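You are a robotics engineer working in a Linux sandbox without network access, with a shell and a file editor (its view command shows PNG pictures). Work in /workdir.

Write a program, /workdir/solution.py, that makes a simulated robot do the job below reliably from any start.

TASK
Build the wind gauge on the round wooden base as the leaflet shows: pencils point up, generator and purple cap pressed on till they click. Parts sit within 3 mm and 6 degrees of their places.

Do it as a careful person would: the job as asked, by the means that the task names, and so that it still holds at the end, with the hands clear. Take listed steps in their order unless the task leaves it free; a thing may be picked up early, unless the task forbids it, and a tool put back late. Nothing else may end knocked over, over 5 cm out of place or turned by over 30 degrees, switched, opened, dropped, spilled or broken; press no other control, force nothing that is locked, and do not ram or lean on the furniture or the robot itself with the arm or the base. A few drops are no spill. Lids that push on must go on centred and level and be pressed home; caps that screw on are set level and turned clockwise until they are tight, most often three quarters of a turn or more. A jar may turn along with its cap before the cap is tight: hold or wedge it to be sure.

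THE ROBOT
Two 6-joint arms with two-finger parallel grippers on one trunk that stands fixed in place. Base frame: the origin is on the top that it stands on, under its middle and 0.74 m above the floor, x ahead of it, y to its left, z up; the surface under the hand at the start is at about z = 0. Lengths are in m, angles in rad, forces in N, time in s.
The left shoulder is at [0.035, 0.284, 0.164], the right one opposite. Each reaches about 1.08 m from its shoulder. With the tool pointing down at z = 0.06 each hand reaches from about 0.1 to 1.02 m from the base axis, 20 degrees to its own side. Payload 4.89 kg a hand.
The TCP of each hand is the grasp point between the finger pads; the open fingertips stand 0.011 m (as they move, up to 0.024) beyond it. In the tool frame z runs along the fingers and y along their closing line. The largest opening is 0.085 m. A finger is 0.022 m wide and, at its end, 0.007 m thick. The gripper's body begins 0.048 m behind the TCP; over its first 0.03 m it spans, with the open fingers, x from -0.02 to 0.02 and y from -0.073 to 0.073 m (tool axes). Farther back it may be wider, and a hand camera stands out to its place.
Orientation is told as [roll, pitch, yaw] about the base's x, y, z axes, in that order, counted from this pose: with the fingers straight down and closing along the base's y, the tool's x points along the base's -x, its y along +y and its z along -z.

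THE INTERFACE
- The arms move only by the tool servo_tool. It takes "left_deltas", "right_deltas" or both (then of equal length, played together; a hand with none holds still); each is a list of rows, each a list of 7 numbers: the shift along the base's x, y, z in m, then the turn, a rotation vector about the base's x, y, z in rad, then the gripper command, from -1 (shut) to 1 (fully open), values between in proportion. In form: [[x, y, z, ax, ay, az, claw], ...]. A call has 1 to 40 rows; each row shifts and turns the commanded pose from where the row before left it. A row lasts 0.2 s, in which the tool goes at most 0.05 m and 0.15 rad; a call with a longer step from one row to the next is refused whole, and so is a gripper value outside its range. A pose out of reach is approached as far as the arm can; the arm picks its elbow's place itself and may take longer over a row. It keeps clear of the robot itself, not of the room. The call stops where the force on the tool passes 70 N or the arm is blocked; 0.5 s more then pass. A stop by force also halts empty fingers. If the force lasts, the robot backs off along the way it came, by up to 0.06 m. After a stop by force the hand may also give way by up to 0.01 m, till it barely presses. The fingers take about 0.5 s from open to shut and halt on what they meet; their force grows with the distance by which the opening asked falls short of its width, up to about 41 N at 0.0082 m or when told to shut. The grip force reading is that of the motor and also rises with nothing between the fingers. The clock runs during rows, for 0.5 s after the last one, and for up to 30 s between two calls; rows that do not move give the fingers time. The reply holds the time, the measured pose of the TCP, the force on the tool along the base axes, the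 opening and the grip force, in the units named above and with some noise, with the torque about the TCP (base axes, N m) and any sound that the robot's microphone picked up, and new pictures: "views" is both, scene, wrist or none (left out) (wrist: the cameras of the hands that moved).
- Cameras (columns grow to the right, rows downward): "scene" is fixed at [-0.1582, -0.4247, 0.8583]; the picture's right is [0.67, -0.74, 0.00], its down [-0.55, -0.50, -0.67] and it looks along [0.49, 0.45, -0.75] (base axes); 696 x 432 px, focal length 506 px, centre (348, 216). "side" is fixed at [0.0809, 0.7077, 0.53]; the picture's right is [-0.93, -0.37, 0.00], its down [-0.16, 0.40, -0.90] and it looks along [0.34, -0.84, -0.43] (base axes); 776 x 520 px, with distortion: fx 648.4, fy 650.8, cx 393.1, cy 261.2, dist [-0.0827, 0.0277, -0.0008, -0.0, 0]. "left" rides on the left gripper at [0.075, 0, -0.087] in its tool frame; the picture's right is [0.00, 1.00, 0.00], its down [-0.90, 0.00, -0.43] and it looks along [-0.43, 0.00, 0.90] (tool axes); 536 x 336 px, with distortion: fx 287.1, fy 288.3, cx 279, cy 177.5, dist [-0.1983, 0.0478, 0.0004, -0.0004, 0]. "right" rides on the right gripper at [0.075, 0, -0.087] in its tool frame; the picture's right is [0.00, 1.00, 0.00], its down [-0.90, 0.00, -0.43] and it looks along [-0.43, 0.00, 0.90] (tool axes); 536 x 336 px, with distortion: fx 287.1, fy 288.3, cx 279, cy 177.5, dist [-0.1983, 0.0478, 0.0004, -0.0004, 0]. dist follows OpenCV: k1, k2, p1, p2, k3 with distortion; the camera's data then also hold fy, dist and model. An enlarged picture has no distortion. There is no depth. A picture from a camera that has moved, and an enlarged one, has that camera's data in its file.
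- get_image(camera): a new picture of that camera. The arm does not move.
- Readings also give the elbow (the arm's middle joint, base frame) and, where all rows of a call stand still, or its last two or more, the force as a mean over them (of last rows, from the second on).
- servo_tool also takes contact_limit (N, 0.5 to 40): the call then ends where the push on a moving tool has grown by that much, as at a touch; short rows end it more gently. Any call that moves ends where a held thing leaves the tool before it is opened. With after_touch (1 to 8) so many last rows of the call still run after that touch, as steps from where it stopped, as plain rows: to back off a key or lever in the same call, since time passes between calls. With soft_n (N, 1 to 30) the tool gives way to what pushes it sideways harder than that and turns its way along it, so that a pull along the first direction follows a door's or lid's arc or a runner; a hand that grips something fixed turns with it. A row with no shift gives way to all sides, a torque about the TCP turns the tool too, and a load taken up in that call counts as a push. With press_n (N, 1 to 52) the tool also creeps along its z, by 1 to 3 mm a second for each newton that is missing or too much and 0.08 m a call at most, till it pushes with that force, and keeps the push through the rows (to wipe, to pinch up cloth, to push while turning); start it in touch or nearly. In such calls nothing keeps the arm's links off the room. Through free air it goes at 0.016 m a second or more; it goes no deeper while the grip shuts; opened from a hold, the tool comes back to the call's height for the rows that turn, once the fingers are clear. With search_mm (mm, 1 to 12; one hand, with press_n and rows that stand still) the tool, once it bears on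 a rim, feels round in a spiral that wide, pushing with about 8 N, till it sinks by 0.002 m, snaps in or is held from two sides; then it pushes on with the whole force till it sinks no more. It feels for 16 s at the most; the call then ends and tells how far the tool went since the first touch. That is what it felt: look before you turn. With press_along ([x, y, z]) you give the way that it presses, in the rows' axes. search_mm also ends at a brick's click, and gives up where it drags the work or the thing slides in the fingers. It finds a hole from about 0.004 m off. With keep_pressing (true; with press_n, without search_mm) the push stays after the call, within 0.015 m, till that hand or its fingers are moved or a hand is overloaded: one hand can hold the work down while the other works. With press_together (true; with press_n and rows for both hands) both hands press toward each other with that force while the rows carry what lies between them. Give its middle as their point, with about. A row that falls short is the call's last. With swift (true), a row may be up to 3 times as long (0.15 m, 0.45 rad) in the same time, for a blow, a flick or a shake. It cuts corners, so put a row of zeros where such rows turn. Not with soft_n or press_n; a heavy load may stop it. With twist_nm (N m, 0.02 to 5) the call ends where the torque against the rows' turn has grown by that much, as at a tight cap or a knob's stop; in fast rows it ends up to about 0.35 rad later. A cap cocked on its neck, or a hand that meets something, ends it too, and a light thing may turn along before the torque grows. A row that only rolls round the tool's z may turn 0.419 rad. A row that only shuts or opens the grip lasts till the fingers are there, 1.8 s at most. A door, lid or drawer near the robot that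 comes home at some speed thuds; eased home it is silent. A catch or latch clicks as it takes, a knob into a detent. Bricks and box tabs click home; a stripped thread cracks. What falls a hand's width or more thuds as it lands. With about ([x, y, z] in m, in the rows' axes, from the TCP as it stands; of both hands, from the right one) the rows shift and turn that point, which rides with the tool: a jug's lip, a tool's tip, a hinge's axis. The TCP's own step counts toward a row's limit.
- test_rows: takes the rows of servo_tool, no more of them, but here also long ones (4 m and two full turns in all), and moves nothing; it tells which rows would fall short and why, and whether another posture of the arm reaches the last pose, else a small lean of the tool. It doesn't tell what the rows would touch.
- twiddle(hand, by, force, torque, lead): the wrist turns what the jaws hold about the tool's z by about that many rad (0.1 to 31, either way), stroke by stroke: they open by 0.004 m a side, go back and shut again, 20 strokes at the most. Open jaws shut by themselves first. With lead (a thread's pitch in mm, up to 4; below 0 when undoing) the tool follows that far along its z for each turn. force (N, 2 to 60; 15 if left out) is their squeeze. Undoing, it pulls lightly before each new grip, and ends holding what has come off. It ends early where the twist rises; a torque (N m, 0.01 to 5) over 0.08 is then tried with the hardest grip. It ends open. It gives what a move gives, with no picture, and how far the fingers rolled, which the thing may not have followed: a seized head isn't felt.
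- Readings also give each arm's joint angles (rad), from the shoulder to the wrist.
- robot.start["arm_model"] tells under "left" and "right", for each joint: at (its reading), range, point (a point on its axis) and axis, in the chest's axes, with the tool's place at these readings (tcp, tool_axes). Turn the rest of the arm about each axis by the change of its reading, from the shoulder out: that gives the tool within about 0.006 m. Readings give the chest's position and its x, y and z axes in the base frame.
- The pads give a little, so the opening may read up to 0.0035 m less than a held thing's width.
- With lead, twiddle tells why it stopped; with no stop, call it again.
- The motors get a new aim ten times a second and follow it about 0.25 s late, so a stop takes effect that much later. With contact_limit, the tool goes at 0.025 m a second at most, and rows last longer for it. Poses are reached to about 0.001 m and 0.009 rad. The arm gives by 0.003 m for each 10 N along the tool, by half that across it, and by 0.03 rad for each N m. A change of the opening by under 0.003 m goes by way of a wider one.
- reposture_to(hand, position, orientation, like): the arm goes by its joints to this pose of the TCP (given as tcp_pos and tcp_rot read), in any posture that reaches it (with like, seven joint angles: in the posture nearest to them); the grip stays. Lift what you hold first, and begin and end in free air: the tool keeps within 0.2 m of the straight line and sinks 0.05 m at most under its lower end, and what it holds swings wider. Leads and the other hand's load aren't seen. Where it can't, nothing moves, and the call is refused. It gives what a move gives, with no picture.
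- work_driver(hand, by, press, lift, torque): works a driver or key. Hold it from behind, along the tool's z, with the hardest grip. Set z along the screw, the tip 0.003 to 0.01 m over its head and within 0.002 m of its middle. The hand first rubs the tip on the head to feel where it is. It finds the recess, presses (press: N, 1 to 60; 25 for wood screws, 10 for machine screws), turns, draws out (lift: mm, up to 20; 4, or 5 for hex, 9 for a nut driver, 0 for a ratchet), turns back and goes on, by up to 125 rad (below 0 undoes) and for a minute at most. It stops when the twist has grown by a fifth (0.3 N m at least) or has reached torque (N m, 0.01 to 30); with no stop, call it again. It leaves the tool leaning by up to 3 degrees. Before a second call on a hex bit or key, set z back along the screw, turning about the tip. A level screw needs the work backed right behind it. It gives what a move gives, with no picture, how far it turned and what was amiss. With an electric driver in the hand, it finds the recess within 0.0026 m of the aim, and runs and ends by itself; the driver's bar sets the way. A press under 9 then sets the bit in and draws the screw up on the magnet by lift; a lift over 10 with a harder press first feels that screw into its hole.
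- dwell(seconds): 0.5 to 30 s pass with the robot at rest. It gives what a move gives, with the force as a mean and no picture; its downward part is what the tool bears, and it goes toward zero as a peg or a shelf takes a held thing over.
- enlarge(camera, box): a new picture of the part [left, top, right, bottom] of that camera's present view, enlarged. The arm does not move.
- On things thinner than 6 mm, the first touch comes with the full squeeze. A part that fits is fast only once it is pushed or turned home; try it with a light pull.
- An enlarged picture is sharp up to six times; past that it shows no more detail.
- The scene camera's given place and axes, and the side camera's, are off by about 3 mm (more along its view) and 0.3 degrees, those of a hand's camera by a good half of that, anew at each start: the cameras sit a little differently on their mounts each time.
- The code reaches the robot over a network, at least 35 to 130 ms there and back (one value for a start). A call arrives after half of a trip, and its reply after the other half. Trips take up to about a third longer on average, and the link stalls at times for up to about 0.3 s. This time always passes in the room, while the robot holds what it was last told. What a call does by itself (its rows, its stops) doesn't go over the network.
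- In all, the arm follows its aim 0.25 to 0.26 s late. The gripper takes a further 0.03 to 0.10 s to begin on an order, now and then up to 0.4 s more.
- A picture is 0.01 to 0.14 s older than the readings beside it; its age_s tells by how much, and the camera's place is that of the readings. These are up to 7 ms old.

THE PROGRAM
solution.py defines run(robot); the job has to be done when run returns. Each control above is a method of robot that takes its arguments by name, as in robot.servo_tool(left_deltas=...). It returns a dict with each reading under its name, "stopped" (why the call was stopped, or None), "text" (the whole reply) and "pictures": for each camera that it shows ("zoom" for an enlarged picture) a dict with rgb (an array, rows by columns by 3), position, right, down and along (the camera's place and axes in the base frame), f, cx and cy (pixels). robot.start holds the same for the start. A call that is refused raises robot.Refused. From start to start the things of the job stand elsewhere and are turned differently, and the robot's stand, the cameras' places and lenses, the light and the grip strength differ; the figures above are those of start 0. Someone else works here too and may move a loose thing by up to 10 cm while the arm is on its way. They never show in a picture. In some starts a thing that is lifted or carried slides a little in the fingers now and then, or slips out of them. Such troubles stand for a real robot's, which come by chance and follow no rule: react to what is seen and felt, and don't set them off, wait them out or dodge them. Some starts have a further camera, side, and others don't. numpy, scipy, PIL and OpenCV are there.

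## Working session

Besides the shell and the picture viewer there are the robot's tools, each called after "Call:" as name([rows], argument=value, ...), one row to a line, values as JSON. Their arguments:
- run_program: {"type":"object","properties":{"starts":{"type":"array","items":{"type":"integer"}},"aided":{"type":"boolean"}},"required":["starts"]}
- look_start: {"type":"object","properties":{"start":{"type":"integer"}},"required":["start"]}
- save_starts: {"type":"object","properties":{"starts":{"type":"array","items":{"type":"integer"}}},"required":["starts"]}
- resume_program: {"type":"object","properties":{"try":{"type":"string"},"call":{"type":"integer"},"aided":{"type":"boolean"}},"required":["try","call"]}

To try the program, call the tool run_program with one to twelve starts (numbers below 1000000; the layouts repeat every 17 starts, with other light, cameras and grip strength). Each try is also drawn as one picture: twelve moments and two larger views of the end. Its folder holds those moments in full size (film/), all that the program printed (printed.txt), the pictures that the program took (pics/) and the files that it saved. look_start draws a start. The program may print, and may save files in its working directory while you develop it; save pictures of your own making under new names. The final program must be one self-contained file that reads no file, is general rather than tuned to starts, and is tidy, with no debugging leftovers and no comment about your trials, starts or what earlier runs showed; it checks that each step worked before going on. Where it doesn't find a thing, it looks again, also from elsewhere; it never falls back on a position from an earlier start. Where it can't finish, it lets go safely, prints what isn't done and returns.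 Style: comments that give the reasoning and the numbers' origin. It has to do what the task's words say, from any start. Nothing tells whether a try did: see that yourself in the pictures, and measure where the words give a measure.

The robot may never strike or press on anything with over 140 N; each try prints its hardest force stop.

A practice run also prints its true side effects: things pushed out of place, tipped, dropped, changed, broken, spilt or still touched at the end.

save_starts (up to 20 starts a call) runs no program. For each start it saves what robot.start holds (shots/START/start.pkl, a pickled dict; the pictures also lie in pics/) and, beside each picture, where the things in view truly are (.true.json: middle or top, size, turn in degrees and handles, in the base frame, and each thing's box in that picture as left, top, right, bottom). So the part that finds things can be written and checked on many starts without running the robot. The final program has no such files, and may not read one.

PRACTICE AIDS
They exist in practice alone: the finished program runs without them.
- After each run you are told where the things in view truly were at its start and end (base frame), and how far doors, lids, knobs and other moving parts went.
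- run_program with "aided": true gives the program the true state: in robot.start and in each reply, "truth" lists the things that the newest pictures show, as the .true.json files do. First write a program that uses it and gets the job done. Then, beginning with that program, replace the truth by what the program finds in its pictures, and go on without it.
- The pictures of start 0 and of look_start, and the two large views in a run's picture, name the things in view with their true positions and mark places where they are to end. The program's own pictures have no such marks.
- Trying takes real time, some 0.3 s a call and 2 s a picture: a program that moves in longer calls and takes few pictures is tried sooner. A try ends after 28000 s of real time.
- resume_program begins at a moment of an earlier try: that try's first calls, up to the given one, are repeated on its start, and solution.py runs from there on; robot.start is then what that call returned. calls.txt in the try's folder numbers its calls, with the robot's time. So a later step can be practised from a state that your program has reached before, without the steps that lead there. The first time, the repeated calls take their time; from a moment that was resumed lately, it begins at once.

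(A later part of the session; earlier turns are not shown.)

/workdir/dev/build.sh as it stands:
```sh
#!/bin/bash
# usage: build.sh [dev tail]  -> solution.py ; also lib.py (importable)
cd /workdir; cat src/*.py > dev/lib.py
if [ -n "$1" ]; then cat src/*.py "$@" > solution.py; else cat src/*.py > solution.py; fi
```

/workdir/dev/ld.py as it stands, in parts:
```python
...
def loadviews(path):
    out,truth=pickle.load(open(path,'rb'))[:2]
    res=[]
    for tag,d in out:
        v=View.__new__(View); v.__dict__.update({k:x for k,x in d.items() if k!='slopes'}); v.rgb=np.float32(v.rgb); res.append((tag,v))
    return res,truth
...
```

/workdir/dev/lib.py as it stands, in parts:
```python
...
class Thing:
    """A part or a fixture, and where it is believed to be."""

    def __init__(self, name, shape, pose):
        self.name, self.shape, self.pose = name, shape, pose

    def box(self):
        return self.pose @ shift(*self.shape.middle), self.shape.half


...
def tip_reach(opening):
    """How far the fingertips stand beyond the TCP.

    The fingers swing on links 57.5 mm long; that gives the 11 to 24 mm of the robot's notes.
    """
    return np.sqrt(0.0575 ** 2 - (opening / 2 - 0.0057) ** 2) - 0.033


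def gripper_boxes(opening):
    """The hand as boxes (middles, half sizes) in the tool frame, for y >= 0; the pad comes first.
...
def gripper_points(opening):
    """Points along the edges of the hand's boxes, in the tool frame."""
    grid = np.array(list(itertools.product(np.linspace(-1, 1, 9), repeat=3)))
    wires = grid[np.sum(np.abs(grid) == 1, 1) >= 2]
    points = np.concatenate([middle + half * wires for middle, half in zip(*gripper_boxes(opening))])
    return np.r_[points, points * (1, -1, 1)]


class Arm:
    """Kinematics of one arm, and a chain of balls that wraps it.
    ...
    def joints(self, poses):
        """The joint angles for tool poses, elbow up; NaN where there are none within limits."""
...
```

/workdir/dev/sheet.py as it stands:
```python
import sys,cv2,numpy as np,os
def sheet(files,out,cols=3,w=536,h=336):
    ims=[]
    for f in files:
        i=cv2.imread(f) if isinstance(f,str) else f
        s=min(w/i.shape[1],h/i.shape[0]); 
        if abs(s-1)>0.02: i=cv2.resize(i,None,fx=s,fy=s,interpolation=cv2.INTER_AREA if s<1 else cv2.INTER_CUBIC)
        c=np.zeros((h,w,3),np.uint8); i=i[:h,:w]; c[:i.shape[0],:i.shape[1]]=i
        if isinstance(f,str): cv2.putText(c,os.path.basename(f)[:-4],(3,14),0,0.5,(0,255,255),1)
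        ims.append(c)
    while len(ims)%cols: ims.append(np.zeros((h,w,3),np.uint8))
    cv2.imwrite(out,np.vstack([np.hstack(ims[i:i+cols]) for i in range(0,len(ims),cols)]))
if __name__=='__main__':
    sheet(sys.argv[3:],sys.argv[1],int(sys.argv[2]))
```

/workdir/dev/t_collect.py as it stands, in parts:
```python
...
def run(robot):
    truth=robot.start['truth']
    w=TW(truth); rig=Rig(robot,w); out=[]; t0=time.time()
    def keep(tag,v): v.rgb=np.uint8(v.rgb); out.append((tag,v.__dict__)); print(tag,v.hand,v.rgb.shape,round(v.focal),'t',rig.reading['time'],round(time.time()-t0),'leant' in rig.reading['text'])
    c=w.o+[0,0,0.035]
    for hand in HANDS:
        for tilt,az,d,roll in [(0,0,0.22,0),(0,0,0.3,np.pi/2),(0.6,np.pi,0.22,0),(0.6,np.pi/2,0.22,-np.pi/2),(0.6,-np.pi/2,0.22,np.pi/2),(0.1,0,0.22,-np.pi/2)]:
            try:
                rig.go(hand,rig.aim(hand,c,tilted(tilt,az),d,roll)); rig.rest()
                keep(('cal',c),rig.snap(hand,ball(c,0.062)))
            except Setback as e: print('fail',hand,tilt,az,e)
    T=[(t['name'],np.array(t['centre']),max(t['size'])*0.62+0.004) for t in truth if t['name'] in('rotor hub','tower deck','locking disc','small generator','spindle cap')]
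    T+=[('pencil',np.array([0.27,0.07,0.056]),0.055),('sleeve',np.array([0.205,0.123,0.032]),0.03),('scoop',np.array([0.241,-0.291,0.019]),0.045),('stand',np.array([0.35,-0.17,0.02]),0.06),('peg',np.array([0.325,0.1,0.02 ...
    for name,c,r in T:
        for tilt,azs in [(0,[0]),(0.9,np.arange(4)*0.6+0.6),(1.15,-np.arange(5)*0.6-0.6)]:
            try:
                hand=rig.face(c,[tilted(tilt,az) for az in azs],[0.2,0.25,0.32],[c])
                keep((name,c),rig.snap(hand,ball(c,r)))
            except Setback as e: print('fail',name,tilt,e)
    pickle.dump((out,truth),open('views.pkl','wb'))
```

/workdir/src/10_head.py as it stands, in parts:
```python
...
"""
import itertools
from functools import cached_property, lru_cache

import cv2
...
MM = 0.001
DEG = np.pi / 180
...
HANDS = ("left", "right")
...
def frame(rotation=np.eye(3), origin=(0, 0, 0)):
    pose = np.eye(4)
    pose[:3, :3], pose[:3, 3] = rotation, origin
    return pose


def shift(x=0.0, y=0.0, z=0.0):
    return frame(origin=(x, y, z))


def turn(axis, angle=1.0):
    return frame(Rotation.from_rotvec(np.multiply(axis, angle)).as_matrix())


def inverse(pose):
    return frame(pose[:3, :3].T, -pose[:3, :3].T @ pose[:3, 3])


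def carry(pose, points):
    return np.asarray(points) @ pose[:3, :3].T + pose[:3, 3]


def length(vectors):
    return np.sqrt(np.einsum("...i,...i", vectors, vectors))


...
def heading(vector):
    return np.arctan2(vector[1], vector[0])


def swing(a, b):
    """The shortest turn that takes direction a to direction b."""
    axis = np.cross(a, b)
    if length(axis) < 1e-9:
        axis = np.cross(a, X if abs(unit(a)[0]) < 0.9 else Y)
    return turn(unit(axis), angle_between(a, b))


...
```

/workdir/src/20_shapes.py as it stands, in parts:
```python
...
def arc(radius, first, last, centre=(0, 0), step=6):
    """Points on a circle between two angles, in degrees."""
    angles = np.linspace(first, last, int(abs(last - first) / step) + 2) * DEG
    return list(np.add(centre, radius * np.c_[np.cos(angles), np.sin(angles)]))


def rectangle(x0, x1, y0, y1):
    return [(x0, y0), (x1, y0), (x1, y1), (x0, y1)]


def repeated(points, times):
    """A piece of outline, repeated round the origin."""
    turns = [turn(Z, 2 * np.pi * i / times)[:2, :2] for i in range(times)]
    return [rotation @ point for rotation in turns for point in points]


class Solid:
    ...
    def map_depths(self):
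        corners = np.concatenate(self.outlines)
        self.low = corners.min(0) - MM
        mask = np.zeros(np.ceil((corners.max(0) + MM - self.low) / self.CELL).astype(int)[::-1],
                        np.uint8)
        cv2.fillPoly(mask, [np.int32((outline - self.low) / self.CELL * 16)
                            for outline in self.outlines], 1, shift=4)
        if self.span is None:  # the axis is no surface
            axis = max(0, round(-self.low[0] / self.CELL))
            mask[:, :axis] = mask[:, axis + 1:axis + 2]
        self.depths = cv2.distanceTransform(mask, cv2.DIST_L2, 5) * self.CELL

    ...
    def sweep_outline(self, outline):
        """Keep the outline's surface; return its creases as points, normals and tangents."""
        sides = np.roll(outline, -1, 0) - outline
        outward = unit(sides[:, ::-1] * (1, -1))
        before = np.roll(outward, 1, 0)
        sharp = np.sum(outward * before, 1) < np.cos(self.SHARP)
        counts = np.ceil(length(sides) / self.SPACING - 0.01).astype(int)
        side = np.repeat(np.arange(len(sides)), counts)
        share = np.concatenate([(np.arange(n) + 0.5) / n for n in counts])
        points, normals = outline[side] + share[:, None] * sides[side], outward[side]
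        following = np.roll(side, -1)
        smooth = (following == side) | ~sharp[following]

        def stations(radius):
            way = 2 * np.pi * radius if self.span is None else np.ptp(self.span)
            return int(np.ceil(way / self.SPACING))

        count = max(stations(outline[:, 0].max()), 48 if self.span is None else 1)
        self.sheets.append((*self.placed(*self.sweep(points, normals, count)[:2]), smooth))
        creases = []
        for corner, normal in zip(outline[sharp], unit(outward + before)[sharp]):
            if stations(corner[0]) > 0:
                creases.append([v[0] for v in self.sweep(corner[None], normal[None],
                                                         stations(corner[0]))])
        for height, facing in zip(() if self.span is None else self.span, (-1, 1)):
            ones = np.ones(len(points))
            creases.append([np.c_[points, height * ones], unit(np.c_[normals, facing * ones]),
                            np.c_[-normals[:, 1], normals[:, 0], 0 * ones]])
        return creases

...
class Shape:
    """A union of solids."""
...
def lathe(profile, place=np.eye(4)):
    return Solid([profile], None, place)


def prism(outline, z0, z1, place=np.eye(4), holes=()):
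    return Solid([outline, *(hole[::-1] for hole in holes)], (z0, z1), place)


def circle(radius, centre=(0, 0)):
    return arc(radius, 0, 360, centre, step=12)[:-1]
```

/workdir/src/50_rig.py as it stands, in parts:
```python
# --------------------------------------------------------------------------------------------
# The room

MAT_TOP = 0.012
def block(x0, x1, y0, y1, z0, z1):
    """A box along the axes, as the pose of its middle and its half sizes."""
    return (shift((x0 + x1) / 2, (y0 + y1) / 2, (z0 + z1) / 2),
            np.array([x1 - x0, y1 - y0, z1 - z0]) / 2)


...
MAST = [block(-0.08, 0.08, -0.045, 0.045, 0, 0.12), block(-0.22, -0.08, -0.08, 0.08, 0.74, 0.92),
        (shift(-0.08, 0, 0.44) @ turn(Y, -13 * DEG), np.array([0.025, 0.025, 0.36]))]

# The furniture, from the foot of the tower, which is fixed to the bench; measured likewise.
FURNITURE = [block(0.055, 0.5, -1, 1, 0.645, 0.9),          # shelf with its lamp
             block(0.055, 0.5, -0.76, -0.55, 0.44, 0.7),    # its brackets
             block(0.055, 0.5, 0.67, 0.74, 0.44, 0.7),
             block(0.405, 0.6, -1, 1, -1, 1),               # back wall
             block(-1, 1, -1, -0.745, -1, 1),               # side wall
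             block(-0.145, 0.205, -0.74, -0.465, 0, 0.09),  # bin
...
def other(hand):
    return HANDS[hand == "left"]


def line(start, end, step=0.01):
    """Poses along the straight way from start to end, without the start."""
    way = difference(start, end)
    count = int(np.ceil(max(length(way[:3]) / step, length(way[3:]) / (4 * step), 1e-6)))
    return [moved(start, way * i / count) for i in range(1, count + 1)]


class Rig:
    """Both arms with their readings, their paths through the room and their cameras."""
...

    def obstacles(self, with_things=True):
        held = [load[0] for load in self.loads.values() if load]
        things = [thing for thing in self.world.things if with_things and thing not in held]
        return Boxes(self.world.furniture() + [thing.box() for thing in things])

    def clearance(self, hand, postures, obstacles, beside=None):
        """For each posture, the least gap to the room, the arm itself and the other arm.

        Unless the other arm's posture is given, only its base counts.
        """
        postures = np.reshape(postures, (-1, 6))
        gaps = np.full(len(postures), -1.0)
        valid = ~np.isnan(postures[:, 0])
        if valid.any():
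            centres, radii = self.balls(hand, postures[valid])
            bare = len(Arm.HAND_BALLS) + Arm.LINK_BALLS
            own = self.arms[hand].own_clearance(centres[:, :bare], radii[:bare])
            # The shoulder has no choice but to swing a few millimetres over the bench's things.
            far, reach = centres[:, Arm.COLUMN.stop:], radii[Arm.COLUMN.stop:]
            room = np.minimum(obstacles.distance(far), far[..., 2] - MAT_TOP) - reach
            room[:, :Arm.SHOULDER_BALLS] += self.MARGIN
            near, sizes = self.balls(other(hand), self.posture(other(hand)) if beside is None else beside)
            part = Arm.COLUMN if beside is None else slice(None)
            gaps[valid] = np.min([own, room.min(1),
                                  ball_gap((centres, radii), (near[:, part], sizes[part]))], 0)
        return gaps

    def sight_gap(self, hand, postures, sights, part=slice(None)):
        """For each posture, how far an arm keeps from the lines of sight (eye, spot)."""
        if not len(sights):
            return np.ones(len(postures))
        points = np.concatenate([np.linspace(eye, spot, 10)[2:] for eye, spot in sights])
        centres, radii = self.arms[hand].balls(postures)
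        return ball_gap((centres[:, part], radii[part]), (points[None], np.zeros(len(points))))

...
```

```bash
cd /workdir
python - <<'EOF'
s=open('src/20_shapes.py').read()
s=s.replace('''        following = np.roll(side, -1)
''','''        if self.span is None:  # the axis is no surface
            normals[points[:, 0] < 1e-6] = 0
        following = np.roll(side, -1)
''')
s=s.replace('''def circle(radius, centre=(0, 0)):
    return arc(radius, 0, 360, centre, step=12)[:-1]


''','').replace('''def rectangle(''','''def circle(radius, centre=(0, 0)):
    return arc(radius, 0, 360, centre, step=12)[:-1]


def rectangle(''')
open('src/20_shapes.py','w').write(s)
EOF
cat > src/30_parts.py <<'EOF'
# --------------------------------------------------------------------------------------------
# The kit. All sizes were measured in close-ups taken with the hand cameras. In its own frame a
# part stands as it does in the finished gauge, with z up from its underside.

POSTS = repeated([(0, 36)], 3)  # where the three pencils stand
ROUND = 24                      # a round part counts as having this many like sides


class Pinch:
    """Two opposite faces or lines of a part that the pads can close on.

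    The patch that both pads touch is given by its middle and its half sizes across and along
    the way down. The cost says how much worse than the best such a hold is.
    """

    def __init__(self, closing, down, width, middle, across, along, cost=0.0):
        self.pose = frame(np.c_[np.cross(closing, down), closing, down], np.multiply(middle, MM))
        self.width, self.cost = width * MM, cost
        self.spots = MM * np.array([(x, 0, z) for x in np.linspace(-across, across, int(across) + 2)
                                    for z in np.linspace(-along, along, int(4 * along) + 2)])


def side_pinch(width, z0, z1, bearing=90, across=0, cost=0.0):
    """A pinch across a part's axis, between two heights; the bearing is in degrees."""
    return Pinch(turn(Z, bearing * DEG)[:3, 0], -Z, width, (0, 0, (z0 + z1) / 2), across, (z1 - z0) / 2, cost)


class Kind:
    """A sort of thing: its shape, its colours, how often it repeats round z and how it is held."""

    def __init__(self, name, colours, solids, sides=1, pinches=(), reversible=False):
        self.name, self.colours, self.solids = name, colours.split(), solids
        self.sides, self.pinches, self.reversible = sides, pinches, reversible

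    @cached_property
    def shape(self):
        return Shape(*self.solids)

    @cached_property
    def symmetries(self):
        """The turns that leave the thing as it is."""
        turns = [turn(Z, 2 * np.pi * i / self.sides) for i in range(self.sides)]
        over = shift(*self.shape.middle) @ turn(Y, np.pi) @ shift(*-self.shape.middle)
        return np.array(turns + [each @ over for each in turns if self.reversible])

    def aligned(self, pose, like):
        """Among the poses that look like the given one, the nearest to another."""
        poses = pose @ self.symmetries
        pose = poses[np.argmax(np.einsum("nij,ij->n", poses[:, :3, :3], like[:3, :3]))]
        if self.sides == ROUND:
            pose = frame((swing(like[:3, 2], pose[:3, 2]) @ like)[:3, :3], pose[:3, 3])
        return pose


def bevelled(half_width, bevel):
    """The section of a scoop's handle or tab: 14 high, with the lower corners cut."""
    side = [(half_width - bevel, -7), (half_width, bevel - 7), (half_width, 7)]
    return side + [(-x, y) for x, y in side[::-1]]


T_SLOT = [(10, -2.35), (5.4, -2.35), (5.4, -5.4), (0, -5.4), (0, 5.4), (5.4, 5.4), (5.4, 2.35), (10, 2.35)]
ALONG_X = frame(np.c_[Y, Z, X])

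BASE = Kind("base", "wood blue", [
    lathe([(0, 0), (62, 0), (62, 11.4), (61.4, 12), (0, 12)]),
    *(lathe([(4.1, 12), (9, 12), (9, 32), (5.3, 32), (4.1, 30.8)], shift(*post * MM)) for post in POSTS)], 3)
PENCIL = Kind("pencil", "yellow", [
    prism(repeated([(0, 4)], 6), 0, 72), lathe([(0, 72), (3.5, 72), (0.1, 88), (0, 88)])], 6,
    [side_pinch(6.9, 1, 71, 0, across=2), side_pinch(8, 1, 71, cost=1)])
SLEEVE = Kind("sleeve", "green", [
    lathe([(4.3, 1), (5.4, 0), (7.45, 0), (7.45, 40), (5.4, 40), (4.3, 39)])], ROUND,
    [side_pinch(15, 1, 39)], reversible=True)
DECK = Kind("deck", "blue", [
    prism(repeated(arc(10, 0, 180, POSTS[0], 12) + arc(20, 120, 180, step=12), 3), 0, 8,
          holes=[circle(4.5, post) for post in POSTS]),
    lathe([(12.3, 8), (16.3, 8), (16.3, 20), (13.3, 20), (12.3, 19)])], 3,
    [side_pinch(32.6, 9, 19.5, bearing) for bearing in (0, 15, 30, 45)]
    + [Pinch(X, -Z, 20, (0, 28, 4), 8, 3.5, cost=1.5)])
GENERATOR = Kind("generator", "metal", [
    lathe([(0, 0), (11.7, 0), (11.7, 4), (11.9, 4), (11.9, 25.4), (11.3, 26), (5, 26), (5, 27.5), (2, 27.5),
           (2, 61.5), (1, 62.5), (0, 62.5)])], ROUND,
    [side_pinch(24, 1, 25), side_pinch(4, 36, 61, cost=2)])
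HUB = Kind("hub", "orange", [
    prism(repeated([(18, -8.9), (18, 8.9)], 4), 0, 3, holes=[circle(2.25)]),
    prism(repeated([(18, -8.9), *np.add(T_SLOT, (8, 0)), (18, 8.9)], 4), 3, 17, holes=[circle(2.25)])], 4,
    [side_pinch(36, 3, 16.5, across=8), side_pinch(38, 3, 16.5, 45, across=6)])
# A scoop's x points out from the hub, from the back of its tab, and its y out of the bowl's mouth.
SCOOP = Kind("scoop", "white red", [
    prism(bevelled(5, 1.2), 0, 4.8, ALONG_X), prism(bevelled(2, 1.2), 4.8, 37.5, ALONG_X),
    lathe(arc(17, -90, 0) + [(17, 0.5), (16, 0.5)] + arc(16, 0, -90),
          shift(53.5 * MM, 2 * MM) @ turn(X, -90 * DEG))], 1,
    [Pinch(Y, -Z, 4, (23, 0, 0.5), 11, 5.5), Pinch(Z, -Y, 14, (2.4, 0, 0), 2.2, 3.8),
     Pinch(Z, -Y, 14, (21, 0, 0), 12, 1, cost=0.5)]
    + [Pinch(turn(Y, angle * DEG)[:3, 2], -Y, 34, (53.5, 0.5, 0), 2, 2, cost=1) for angle in (-40, -20, 0, 20, 40)])
DISC = Kind("disc", "black", [
    lathe([(2.25, 1.1), (3.4, 0), (16.9, 0), (16.9, 8), (3.4, 8), (2.25, 6.9)])], ROUND,
    [side_pinch(34, 0.5, 7.5), Pinch(Z, -X, 8, (10, 0, 0), 8, 5, cost=1)], reversible=True)
CAP = Kind("cap", "purple", [
    lathe([(2.1, 1), (3.2, 0), (8, 0), *arc(2.5, 0, 90, (5.5, 12.5), 12), (0, 15), (0, 10), (2.1, 10)])], ROUND,
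    [side_pinch(16, 3, 12.5)])
PARTS = {PENCIL: 3, SLEEVE: 3, DECK: 1, GENERATOR: 1, HUB: 1, SCOOP: 4, DISC: 1, CAP: 1}

# The wooden fixtures on the mat, which the fingers have to keep clear of.
HOLDER = Kind("holder", "wood", [lathe([(5.2, 0), (10, 0), (10, 20), (5.2, 20)])], ROUND)
PEG = Kind("peg", "wood", [lathe([(0, 0), (3.3, 0), (3.3, 14.5), (0, 14.5)])], ROUND)
STAND = Kind("stand", "wood", [
    prism(rectangle(0, 42, -10, 10), 0, 14),
    prism([(0, -10), (16, -10), *np.add(T_SLOT, (6, 0)), (16, 10), (0, 10)], 14, 27)])
STOPS = Kind("stops", "wood", [prism(rectangle(-12, 12, -70, -63), 0, 7, turn(Z, angle * DEG))
                               for angle in (0, 120, 240)], 3)


class Thing:
    """A part or a fixture, and where it is believed to be."""

    def __init__(self, kind, pose, colour=None):
        self.kind, self.shape, self.pose = kind, kind.shape, pose
        self.colour = colour or kind.colours[0]

    @property
    def middle(self):
        return carry(self.pose, self.shape.middle)

    @property
    def radius(self):
        return length(self.shape.half)

    def box(self):
        return self.pose @ shift(*self.shape.middle), self.shape.half

    def corners(self, margin=0.0):
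        signs = np.array(list(itertools.product((-1, 1), repeat=3)))
        return carry(self.pose, self.shape.middle + signs * (self.shape.half + margin))

    def points(self):
        return carry(self.pose, self.shape.points)


EOF
python - <<'EOF'
s=open('/workdir/src/50_rig.py').read()
i=s.index('# --------------------------------------------------------------------------------------------\n# Moving the arms')
room,rig=s[:i],s[i:]
room=room.rstrip('\n')+'''


class World:
    """What is known of the bench."""

    def __init__(self):
        self.things = []
        self.foot = None     # of the tower, on the bench
        self.leaflet = None  # as a box

    def near(self, spot, radius, without=()):
        return [thing for thing in self.things
                if thing not in without and length(thing.middle - spot) < radius + thing.radius]

    def furniture(self):
        return MAST + [self.leaflet] + [(shift(*self.foot) @ pose, half) for pose, half in FURNITURE]

    def heights(self, spots):
        """The height of the bench, or of the mat or the low furniture on it, under the spots."""
        above = np.c_[np.reshape(spots, (-1, 3))[:, :2], np.full(np.size(spots) // 3, 0.4)]
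        heights = np.zeros(len(above))
        for pose, half in self.furniture() + [(shift(*self.foot) @ MAT[0], MAT[1])]:
            ends = (np.stack([-half, half])[:, None] - carry(inverse(pose), above)) / (1e-12 - pose[2, :3])
            enter, leave = ends.min(0).max(1), ends.max(0).min(1)
            heights = np.where((enter < leave) & (leave > 0), np.maximum(heights, 0.4 - enter), heights)
        return heights

    def points_near(self, spot, without=()):
        """Points on all that a hand at the spot might touch; they lie closest under the fingers."""
        ground = np.concatenate([
            np.mgrid[-reach:reach:step, -reach:reach:step, :1].reshape(3, -1).T
            for reach, step in ((0.05, 1.5 * MM), (0.2, 6 * MM))]) + spot
        ground[:, 2] = self.heights(ground)
        points = np.concatenate([ground] + [thing.points() for thing in self.near(spot, 0.2, without)])
        # Hands come from above, so the highest points matter most: keep one for each cell.
        points = points[np.argsort(-points[:, 2])]
        cells = np.round(points / (1.5 * MM, 1.5 * MM, 4 * MM)).astype(int) @ (1 << 40, 1 << 20, 1)
        return points[np.unique(cells, return_index=True)[1]]


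'''
room=room.replace('''# The furniture, from the foot of the tower, which is fixed to the bench; measured likewise.
''','''# The mat and the furniture, from the foot of the tower; measured likewise.
MAT = block(-0.14, 0.15, -0.333, 0.327, 0, MAT_TOP)
''')
open('/workdir/src/48_room.py','w').write(room)
open('/workdir/src/50_rig.py','w').write(rig)
EOF
cat > src/55_grips.py <<'EOF'
# --------------------------------------------------------------------------------------------
# Planning grips

TIP_GAP = 1.2 * MM  # left ahead of the fingertips; the arms stop within half of that
# How wide the fingers open on each side, what they keep from other things sideways, and its cost.
ALLOWANCES = ((4 * MM, 3 * MM, 0.0), (2 * MM, 1.2 * MM, 1.5))
STANDOFFS = np.array([0.04, 0.06, 0.09, 0.13])


@lru_cache(None)
def swept_boxes(shut, open_):
    """The lower and upper corners of boxes that hold the hand at two openings and between."""
    middles, halves = np.moveaxis([gripper_boxes(shut), gripper_boxes(open_)], 1, 0)
    return (middles - halves).min(0), (middles + halves).max(0)


def room_ahead(points, shut, open_, margin):
    """How far along its z a tool can come before it meets one of the points, given in its axes."""
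    low, high = swept_boxes(shut, open_)
    x, y = points[:, 0], np.abs(points[:, 1])
    near = (x > low[:, 0].min() - margin) & (x < high[:, 0].max() + margin) & (y < high[:, 1].max() + margin)
    x, y, z = x[near], y[near], points[near, 2]
    return min(z.min(initial=1.0, where=(x > x0 - margin) & (x < x1 + margin) & (y > y0 - margin) & (y < y1 + margin)) - z1
               for (x0, y0, _), (x1, y1, z1) in zip(low, high)) - TIP_GAP


class Grip:
    """A line along which a hand comes at a pinch. Its depth is the TCP's place on that line."""

    def __init__(self, kind, pinch, axes, offset):
        self.kind, self.pinch, self.width = kind, pinch, pinch.width
        self.axes, self.line = axes, axes @ shift(offset)
        spots = carry(inverse(self.line) @ pinch.pose, pinch.spots)
        self.spots = spots[np.abs(spots[:, 0]) < 10.5 * MM, ::2] - (0, tip_reach(self.width))
        # At least 8 mm of the pad lies on the part, to allow for a slide; over 25 gains nothing.
        first, last = self.spots[:, 1].min(initial=1), self.spots[:, 1].max(initial=-1)
        self.ideal = np.clip(last + 0.5 * MM, first + 8 * MM, first + 25 * MM)
        self.least_cost = self.cost(self.ideal)

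    def cost(self, depth):
        """Grows as the pads' hold gets shorter, shallower or less central."""
        held = self.spots[self.spots[:, 1] < depth]
        if len(held) < 2:
            return np.inf
        extent, bite = length(np.ptp(held, axis=0)), depth - held[:, 1].min()
        if extent < 3 * MM or bite < 1.8 * MM:
            return np.inf
        return (self.pinch.cost + (6 * MM / extent) ** 2 + (2.5 * MM / bite) ** 2
                + (held[:, 0].mean() / (10 * MM)) ** 2)

    @cached_property
    def deepest(self):
        """The best depth that the part itself leaves room for."""
        points = carry(inverse(self.line), self.kind.shape.points)
        return min(self.ideal, room_ahead(points, self.width + 3 * MM, self.width + 8 * MM, 1 * MM))


@lru_cache(None)
def grips_of(kind):
    """The grips on a part, in steps of 15 degrees round each pinch and of 4 mm across it."""
    grips = []
    for pinch, tilt, side in itertools.product(kind.pinches, np.arange(-165, 181, 15) * DEG, (0, np.pi)):
        mirrored = kind.sides % 2 == 0 and abs(pinch.pose[2, 1]) < 0.5 and not pinch.pose[:2, 3].any()
        if tilt >= 0 or not mirrored:  # else half a turn of the part gives the same grip
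            axes = pinch.pose @ turn(Y, tilt) @ turn(Z, side)
            grips += [Grip(kind, pinch, axes, offset) for offset in np.arange(-8, 9) * 4 * MM]
    return [grip for grip in grips if grip.least_cost < 6]


@dataclass
class Hold:
    """A hand on a part at a site: the part's pose, turned to suit the grip, and the way in."""
    hand: str
    grip: Grip
    part: np.ndarray
    depth: float
    gap: float
    standoff: float
    cost: float

    @property
    def in_part(self):
        return self.grip.line @ shift(z=self.depth)

    @property
    def tool(self):
        return self.part @ self.in_part

    @property
    def opening(self):
        return self.grip.width + 2 * self.gap


class Site:
    """A part's pose among its surroundings; tells how a hand can get at it there."""

    def __init__(self, rig, part, pose, lean_cost):
        self.rig, self.lean_cost = rig, lean_cost
        if part.kind.sides == ROUND and abs(pose[2, 2]) < 0.99:  # one pinch of a lying part is level
            pose = pose @ turn(Z, heading(pose[2, :2]))
        self.poses = pose @ part.kind.symmetries
        self.points = rig.world.points_near(carry(pose, part.shape.middle), [part])
        self.obstacles = rig.obstacles([part])
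        self.known = {}

    def leans(self, grip):
        """For each of the part's like poses, what the tool's lean from the vertical costs."""
        angles = np.arccos(np.clip(-self.poses[:, 2, :3] @ grip.axes[:3, 2], -1, 1))
        return np.where(angles < 92 * DEG, self.lean_cost * (angles / (45 * DEG)) ** 2, np.inf)

    def reaches(self, hand, grip):
        """The like poses at which the arm can take the grip, as (cost, pose, standoff), best first."""
        key = hand, id(grip.axes)
        if key not in self.known:
            leans = self.leans(grip)
            poses, leans = self.poses[np.isfinite(leans)], leans[np.isfinite(leans)]
            tools = poses @ grip.line @ shift(z=grip.ideal)
            ways = np.array([[tool @ shift(z=-back) for back in (0, *STANDOFFS)] for tool in tools])
            found = zip(leans, poses, *self.rig.standoffs(hand, ways, self.obstacles))
            self.known[key] = sorted(((lean + cost, pose, STANDOFFS[index]) for lean, pose, index, cost in found
                                      if np.isfinite(cost)), key=lambda reach: reach[0])
        return self.known[key]

    def holds(self, hand, grip):
        """The holds with that grip, each as deep as the surroundings allow."""
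        key = hand, grip
        if key not in self.known:
            self.known[key], best = [], np.inf
            for cost, pose, standoff in self.reaches(hand, grip):
                if cost + grip.cost(grip.deepest) >= best:
                    break
                points = carry(inverse(pose @ grip.line), self.points)
                for gap, margin, extra in ALLOWANCES:
                    depth = min(grip.deepest, room_ahead(points, grip.width, grip.width + 2 * gap, margin))
                    if cost + extra + grip.cost(depth) < best:
                        best = cost + extra + grip.cost(depth)
                        self.known[key].append(Hold(hand, grip, pose, depth, gap, standoff, cost + extra))
        return self.known[key]


def best_holds(kind, sites, hand, count, limit=np.inf):
    """The cheapest ways for a hand to have a part in one grip at all the sites.

    Each is its cost and a hold for each site.
    """
    found, bounds = [], []
    for grip in grips_of(kind):
        bounds.append((grip.least_cost + sum(site.leans(grip).min() for site in sites), grip))
    for bound, grip in sorted(bounds, key=lambda entry: entry[0]):
        if bound >= (found[count - 1][0] if len(found) >= count else limit):
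            break
        if all(site.reaches(hand, grip) for site in sites) and np.isfinite(grip.cost(grip.deepest)):
            choices = []
            for holds in itertools.product(*(site.holds(hand, grip) for site in sites)):
                depth = min(hold.depth for hold in holds)
                choices.append((grip.cost(depth) + sum(hold.cost for hold in holds),
                                [replace(hold, depth=depth) for hold in holds]))
            found += [choice for choice in sorted(choices, key=lambda choice: choice[0])[:1] if choice[0] < limit]
            found.sort(key=lambda choice: choice[0])
    return found[:count]


def passes(coming, staying):
    """Whether one hand can come to its hold on a part, or leave it, while the other has its own."""
    points = carry(inverse(coming.in_part) @ staying.in_part, gripper_points(staying.grip.width))
    return room_ahead(points, coming.grip.width, coming.opening, 4 * MM) > 3 * MM


def meeting(rig, part, giver, taker):
    """Where in the air two holds can be had at once, as (cost, giver, taker), or None."""
    towards = giver.in_part[:3, 2] + taker.in_part[:3, 2] + 0.01 * Z
    hanging = swing(towards, -Z) @ shift(*-(giver.in_part[:3, 3] + taker.in_part[:3, 3]) / 2)
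    poses = np.array([shift(*spot) @ turn(Z, yaw) @ hanging
                      for spot in rig.world.meeting_spots() for yaw in np.arange(18) * 20 * DEG])
    obstacles, costs, reaches = rig.obstacles([part]), np.zeros(len(poses)), []
    for hold in giver, taker:
        ways = poses[:, None] @ hold.in_part @ np.array([shift(z=-back) for back in (0, 0.1)])
        postures = rig.arms[hold.hand].joints(ways).reshape(len(poses), 2, 6)
        costs += rig.strain(postures[:, 0]) + 0 * postures[:, 1, 0]
        reaches.append(postures)
    for index in np.argsort(costs)[:np.isfinite(costs).sum()][:12]:
        gives, takes = (postures[index] for postures in reaches)
        gaps = [rig.clearance(giver.hand, gives, obstacles, takes[1]),
                rig.clearance(taker.hand, takes[0], obstacles, gives[1])]
        if np.concatenate(gaps).min() > 2 * rig.LEAST:
            return costs[index], *(replace(hold, part=poses[index], standoff=0.1) for hold in (giver, taker))
    return None


def plan_grips(rig, part, seat):
    """The holds that take a part to its seat: two of one hand, or two of each hand in turn."""
    here, there = Site(rig, part, part.pose, 0.5), Site(rig, part, seat, 1.0)
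    plans = [plan for hand in HANDS for plan in best_holds(part.kind, [here, there], hand, 1, 12)]
    handover_cost = 4.0
    limit = min([cost for cost, _ in plans], default=np.inf) - handover_cost
    pairs = []
    for hand in HANDS if limit > 0 else ():
        takes = best_holds(part.kind, [there], other(hand), 40, limit)
        gives = best_holds(part.kind, [here], hand, 120, limit) if takes else []
        pairs += [(first + second, give, take) for first, (give,) in gives for second, (take,) in takes]
    tries = 0
    for cost, give, take in sorted(pairs, key=lambda pair: pair[0]):
        if tries > 60 or cost + handover_cost > min([cost for cost, _ in plans], default=np.inf):
            break
        if passes(take, give) and passes(give, take):
            tries += 1
            found = meeting(rig, part, give, take)
            if found:
                plans.append((cost + handover_cost + found[0], [give, *found[1:], take]))
    return min(plans, key=lambda plan: plan[0], default=(np.inf, None))


EOF
python - <<'EOF'
s=open('/workdir/src/10_head.py').read()
s=s.replace("import itertools\n","import itertools\nfrom dataclasses import dataclass, replace\n")
open('/workdir/src/10_head.py','w').write(s)
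s=open('/workdir/src/48_room.py').read()
s=s.replace('''    def points_near(self''','''    def meeting_spots(self):
        """Places where a part may change hands: low over the mat, so that a slip does no harm."""
        spots = self.foot + np.array([(x, y, 0.13) for x in (-0.06, 0.0, 0.06)
                                      for y in (-0.26, -0.2, -0.14, 0.14, 0.2, 0.26)])
        return spots[np.argsort(np.abs(spots[:, 1]))[:12]]

    def points_near(self''')
open('/workdir/src/48_room.py','w').write(s)
s=open('/workdir/src/50_rig.py').read()
s=s.replace('''    def obstacles(self, with_things=True):
        held = [load[0] for load in self.loads.values() if load]
        things = [thing for thing in self.world.things if with_things and thing not in held]
''','''    def obstacles(self, without=()):
        held = [load[0] for load in self.loads.values() if load]
        things = [thing for thing in self.world.things if thing not in held and thing not in without]
''')
s=s.replace('''    def clearance(self, hand, postures, obstacles, beside=None):
        """For each posture, the least gap to the room, the arm itself and the other arm.

        Unless the other arm's posture is given, only its base counts.
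        """''','''    def clearance(self, hand, postures, obstacles, beside=None, at_work=False):
        """For each posture, the least gap to the room, the arm itself and the other arm.

        Unless the other arm's posture is given, only its base counts. A hand at work is checked
        against the room more finely elsewhere.
        """''')
s=s.replace('''            room[:, :Arm.SHOULDER_BALLS] += self.MARGIN
''','''            room[:, :Arm.SHOULDER_BALLS] += self.MARGIN
            if at_work:
                room = room[:, :bare + Arm.HAND.start - Arm.COLUMN.stop]
''')
s=s.replace('''    def sight_gap(self''','''    def standoffs(self, hand, ways, obstacles):
        """For each way, given as poses back from a hold: the first that is in the clear, and a cost."""
        postures = self.arms[hand].joints(ways).reshape(*ways.shape[:2], 6)
        costs, found = self.strain(postures[:, 0]), np.full(len(ways), -1)
        least = self.clearance(hand, postures[:, 0], obstacles, at_work=True)
        for index in range(1, ways.shape[1]):
            smooth = np.abs(postures[:, index] - postures[:, 0]).max(1) < 1
            open_ = np.flatnonzero((found < 0) & (least > self.LEAST) & smooth)
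            found[open_[self.clearance(hand, postures[open_, index], obstacles) > 2 * self.LEAST]] = index - 1
        return found, np.where(found >= 0, costs + 0.1 * found + 0.008 / np.maximum(least, 1e-6), np.inf)

    @staticmethod
    def strain(postures):
        """A cost that grows as the joints near their limits."""
        spare = np.minimum(postures - Arm.LIMITS[:, 0], Arm.LIMITS[:, 1] - postures)
        return np.nan_to_num(np.sum(0.02 / (spare + 0.01), -1), nan=np.inf)

    def sight_gap(self''')
open('/workdir/src/50_rig.py','w').write(s)
EOF
cat > dev/aid.py <<'EOF'

def world_from_truth(truth):
    w=World()
    b=[t for t in truth if t['name']=='tower base']
    if b: w.foot=np.array([*b[0]['centre'][:2],0])
    else:
        p=min([t['centre'] for t in truth if t['name']=='half pencil']); w.foot=np.array([p[0]+0.065,p[1]-0.115,0])
    o=shift(*w.foot[:2],MAT_TOP)
    w.leaflet=(shift(*w.foot)@shift(0.165,0,0)@turn(Y,30*DEG)@shift(0.05,0,0.15),np.array([0.05,0.31,0.16]))
    w.base=Thing(BASE,o@turn(Z,-90*DEG)); w.things=[w.base,Thing(STOPS,w.base.pose)]
    for x in(-.065,-.01,.045): w.things+=[Thing(HOLDER,o@shift(x,.115)),Thing(PEG,o@shift(x,.17))]
    for y in(-.112,-.17,-.228,-.286): w.things+=[Thing(STAND,o@shift(-.008,y))]
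    K={'half pencil':PENCIL,'spacer sleeve':SLEEVE,'tower deck':DECK,'rotor hub':HUB,'wind scoop':SCOOP,'locking disc':DISC,'small generator':GENERATOR,'spindle cap':CAP}
    red=True
    for t in truth:
        if t['name'] in K:
            k=K[t['name']]; P=shift(*t['centre'])@turn(Z,t['yaw']*DEG)
            if k is SCOOP: P=P@turn(Y,-10*DEG)@turn(X,90*DEG)
            w.things.append(Thing(k,P@shift(*-k.shape.middle),'red' if k is SCOOP and red else None))
            if k is SCOOP: red=False
    return w
EOF
dev/build.sh; cat > /tmp/a.py <<'EOF'
from ld import *
exec(open('dev/aid.py').read())
_,truth=loadviews('runs/010_start0/views.pkl')
class R: start=pickle.load(open('shots/0/start.pkl','rb'))
w=world_from_truth(truth); rig=Rig(R,w)
B=w.base.pose; up=lambda z: shift(z=z*MM)
def desc(h):
    T=h.tool; return f"{h.hand} w{h.grip.width/MM:.0f} lean{np.degrees(np.arccos(-T[2,2])):.0f} az{np.degrees(heading(T[:3,0])):.0f} tip{np.round(carry(h.in_part,[0,0,tip_reach(h.grip.width)])/MM,1)} gap{h.gap/MM:.0f} so{h.standoff} c{h.cost:.1f}+{h.grip.cost(h.depth):.1f}"
jobs=[(PENCIL,B@shift(*p*MM,.012)) for p in POSTS]+[(SLEEVE,B@shift(*p*MM,.032)) for p in POSTS]+[(DECK,B@up(72)),(GENERATOR,B@up(80)),(HUB,B@up(107.5))]+[(SCOOP,B@up(117.5)@turn(Z,k*90*DEG)@shift(.0083)) for k in range(4)]+[(DISC,B@up(124.5)),(CAP,B@up(132.5))]
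done=[]
for k,seat in jobs:
    part=[t for t in w.things if t.kind is k and t not in done][0]
    t=time.time(); c,holds=plan_grips(rig,part,seat); print(k.name,len(grips_of(k)),round(c,1),'%.1fs'%(time.time()-t))
    for h in holds or []: print('    ',desc(h))
    part.pose=seat; done.append(part)
EOF
time dev/py /tmp/a.py
```

```text
pencil 716 0.4 0.2s
     right w7 lean0 az-120 tip[ 0.  0. 46.] gap4 so0.04 c0.2+0.1
     right w7 lean0 az-120 tip[ 0.  0. 46.] gap4 so0.04 c0.2+0.1
pencil 716 0.4 0.2s
     right w7 lean0 az-160 tip[ 0.  0. 46.] gap4 so0.04 c0.2+0.1
     right w7 lean0 az-120 tip[ 0.  0. 46.] gap4 so0.04 c0.2+0.1
pencil 716 0.4 0.2s
     left w7 lean0 az160 tip[ 0.  0. 46.] gap4 so0.04 c0.2+0.1
     left w7 lean0 az120 tip[ 0.  0. 46.] gap4 so0.04 c0.2+0.1
sleeve 250 0.6 0.5s
     right w15 leannan az-119 tip[-0.  0. 26.] gap4 so0.04 c0.2+0.1
     right w15 lean0 az-150 tip[-0.  0. 26.] gap4 so0.09 c0.4+0.1
sleeve 250 0.6 0.5s
     right w15 lean0 az-140 tip[-0.  0. 26.] gap4 so0.04 c0.2+0.1
     right w15 lean0 az-135 tip[-0.  0. 26.] gap4 so0.09 c0.4+0.1
sleeve 250 0.6 0.5s
     left w15 lean0 az158 tip[-0.  0. 26.] gap4 so0.04 c0.2+0.1
     left w15 lean0 az135 tip[-0.  0. 26.] gap4 so0.09 c0.4+0.1
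deck 1512 0.7 1.0s
     left w33 lean0 az132 tip[0.  0.  8.9] gap4 so0.04 c0.2+0.4
     left w33 lean0 az-180 tip[0.  0.  8.9] gap4 so0.04 c0.2+0.4
generator 404 0.6 1.1s
     left w24 lean0 az152 tip[ 0.   0.  13.2] gap4 so0.04 c0.2+0.3
     left w24 lean0 az135 tip[ 0.   0.  13.2] gap4 so0.04 c0.2+0.3
hub 468 0.5 0.4s
     left w36 lean0 az98 tip[0.  0.  2.5] gap4 so0.04 c0.2+0.1
     left w36 lean0 az90 tip[0.  0.  2.5] gap4 so0.06 c0.3+0.1
scoop 2582 5.7 1.2s
     right w34 lean51 az124 tip[50.4 -1.4 -1.1] gap4 so0.04 c1.1+1.7
     right w34 lean73 az28 tip[50.4 -1.4 -1.1] gap4 so0.04 c2.9+1.7
scoop 2582 5.3 1.2s
     right w34 lean23 az147 tip[52.2 -2.3 -1.1] gap4 so0.09 c0.7+1.8
     right w34 lean71 az143 tip[52.2 -2.3 -1.1] gap4 so0.04 c2.8+1.8
scoop 2582 4.9 0.6s
     left w34 lean38 az146 tip[48.5 -0.3 -4.2] gap4 so0.04 c0.8+1.8
     left w34 lean63 az-143 tip[48.5 -0.3 -4.2] gap4 so0.04 c2.3+1.8
scoop 2582 5.5 1.2s
     left w14 lean5 az87 tip[24.2 -3.7  0. ] gap4 so0.04 c0.2+0.7
     left w14 lean90 az165 tip[24.2 -3.7  0. ] gap4 so0.06 c4.5+0.7
disc 554 1.5 3.6s
     left w34 lean0 az106 tip[-0.   0.   6.8] gap4 so0.04 c0.2+1.1
     left w34 lean0 az135 tip[-0.   0.   6.8] gap4 so0.04 c0.2+1.1
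cap 130 0.9 0.9s
     left w16 leannan az173 tip[-4.   0.   2.5] gap4 so0.04 c0.2+0.6
     left w16 lean0 az135 tip[-4.   0.   2.5] gap4 so0.04 c0.1+0.6/tmp/a.py:8: RuntimeWarning: invalid value encountered in arccos
  T=h.tool; return f"{h.hand} w{h.grip.width/MM:.0f} lean{np.degrees(np.arccos(-T[2,2])):.0f} az{np.degrees(heading(T[:3,0])):.0f} tip{np.round(carry(h.in_part,[0,0,tip_reach(h.grip.width)])/MM,1)} gap{h.gap/MM:.0f} so{h.standoff} c{h.cost:.1f}+{h.grip.cost(h.depth):.1f}"

real	0m14.221s
user	0m13.831s
sys	0m0.233s
```

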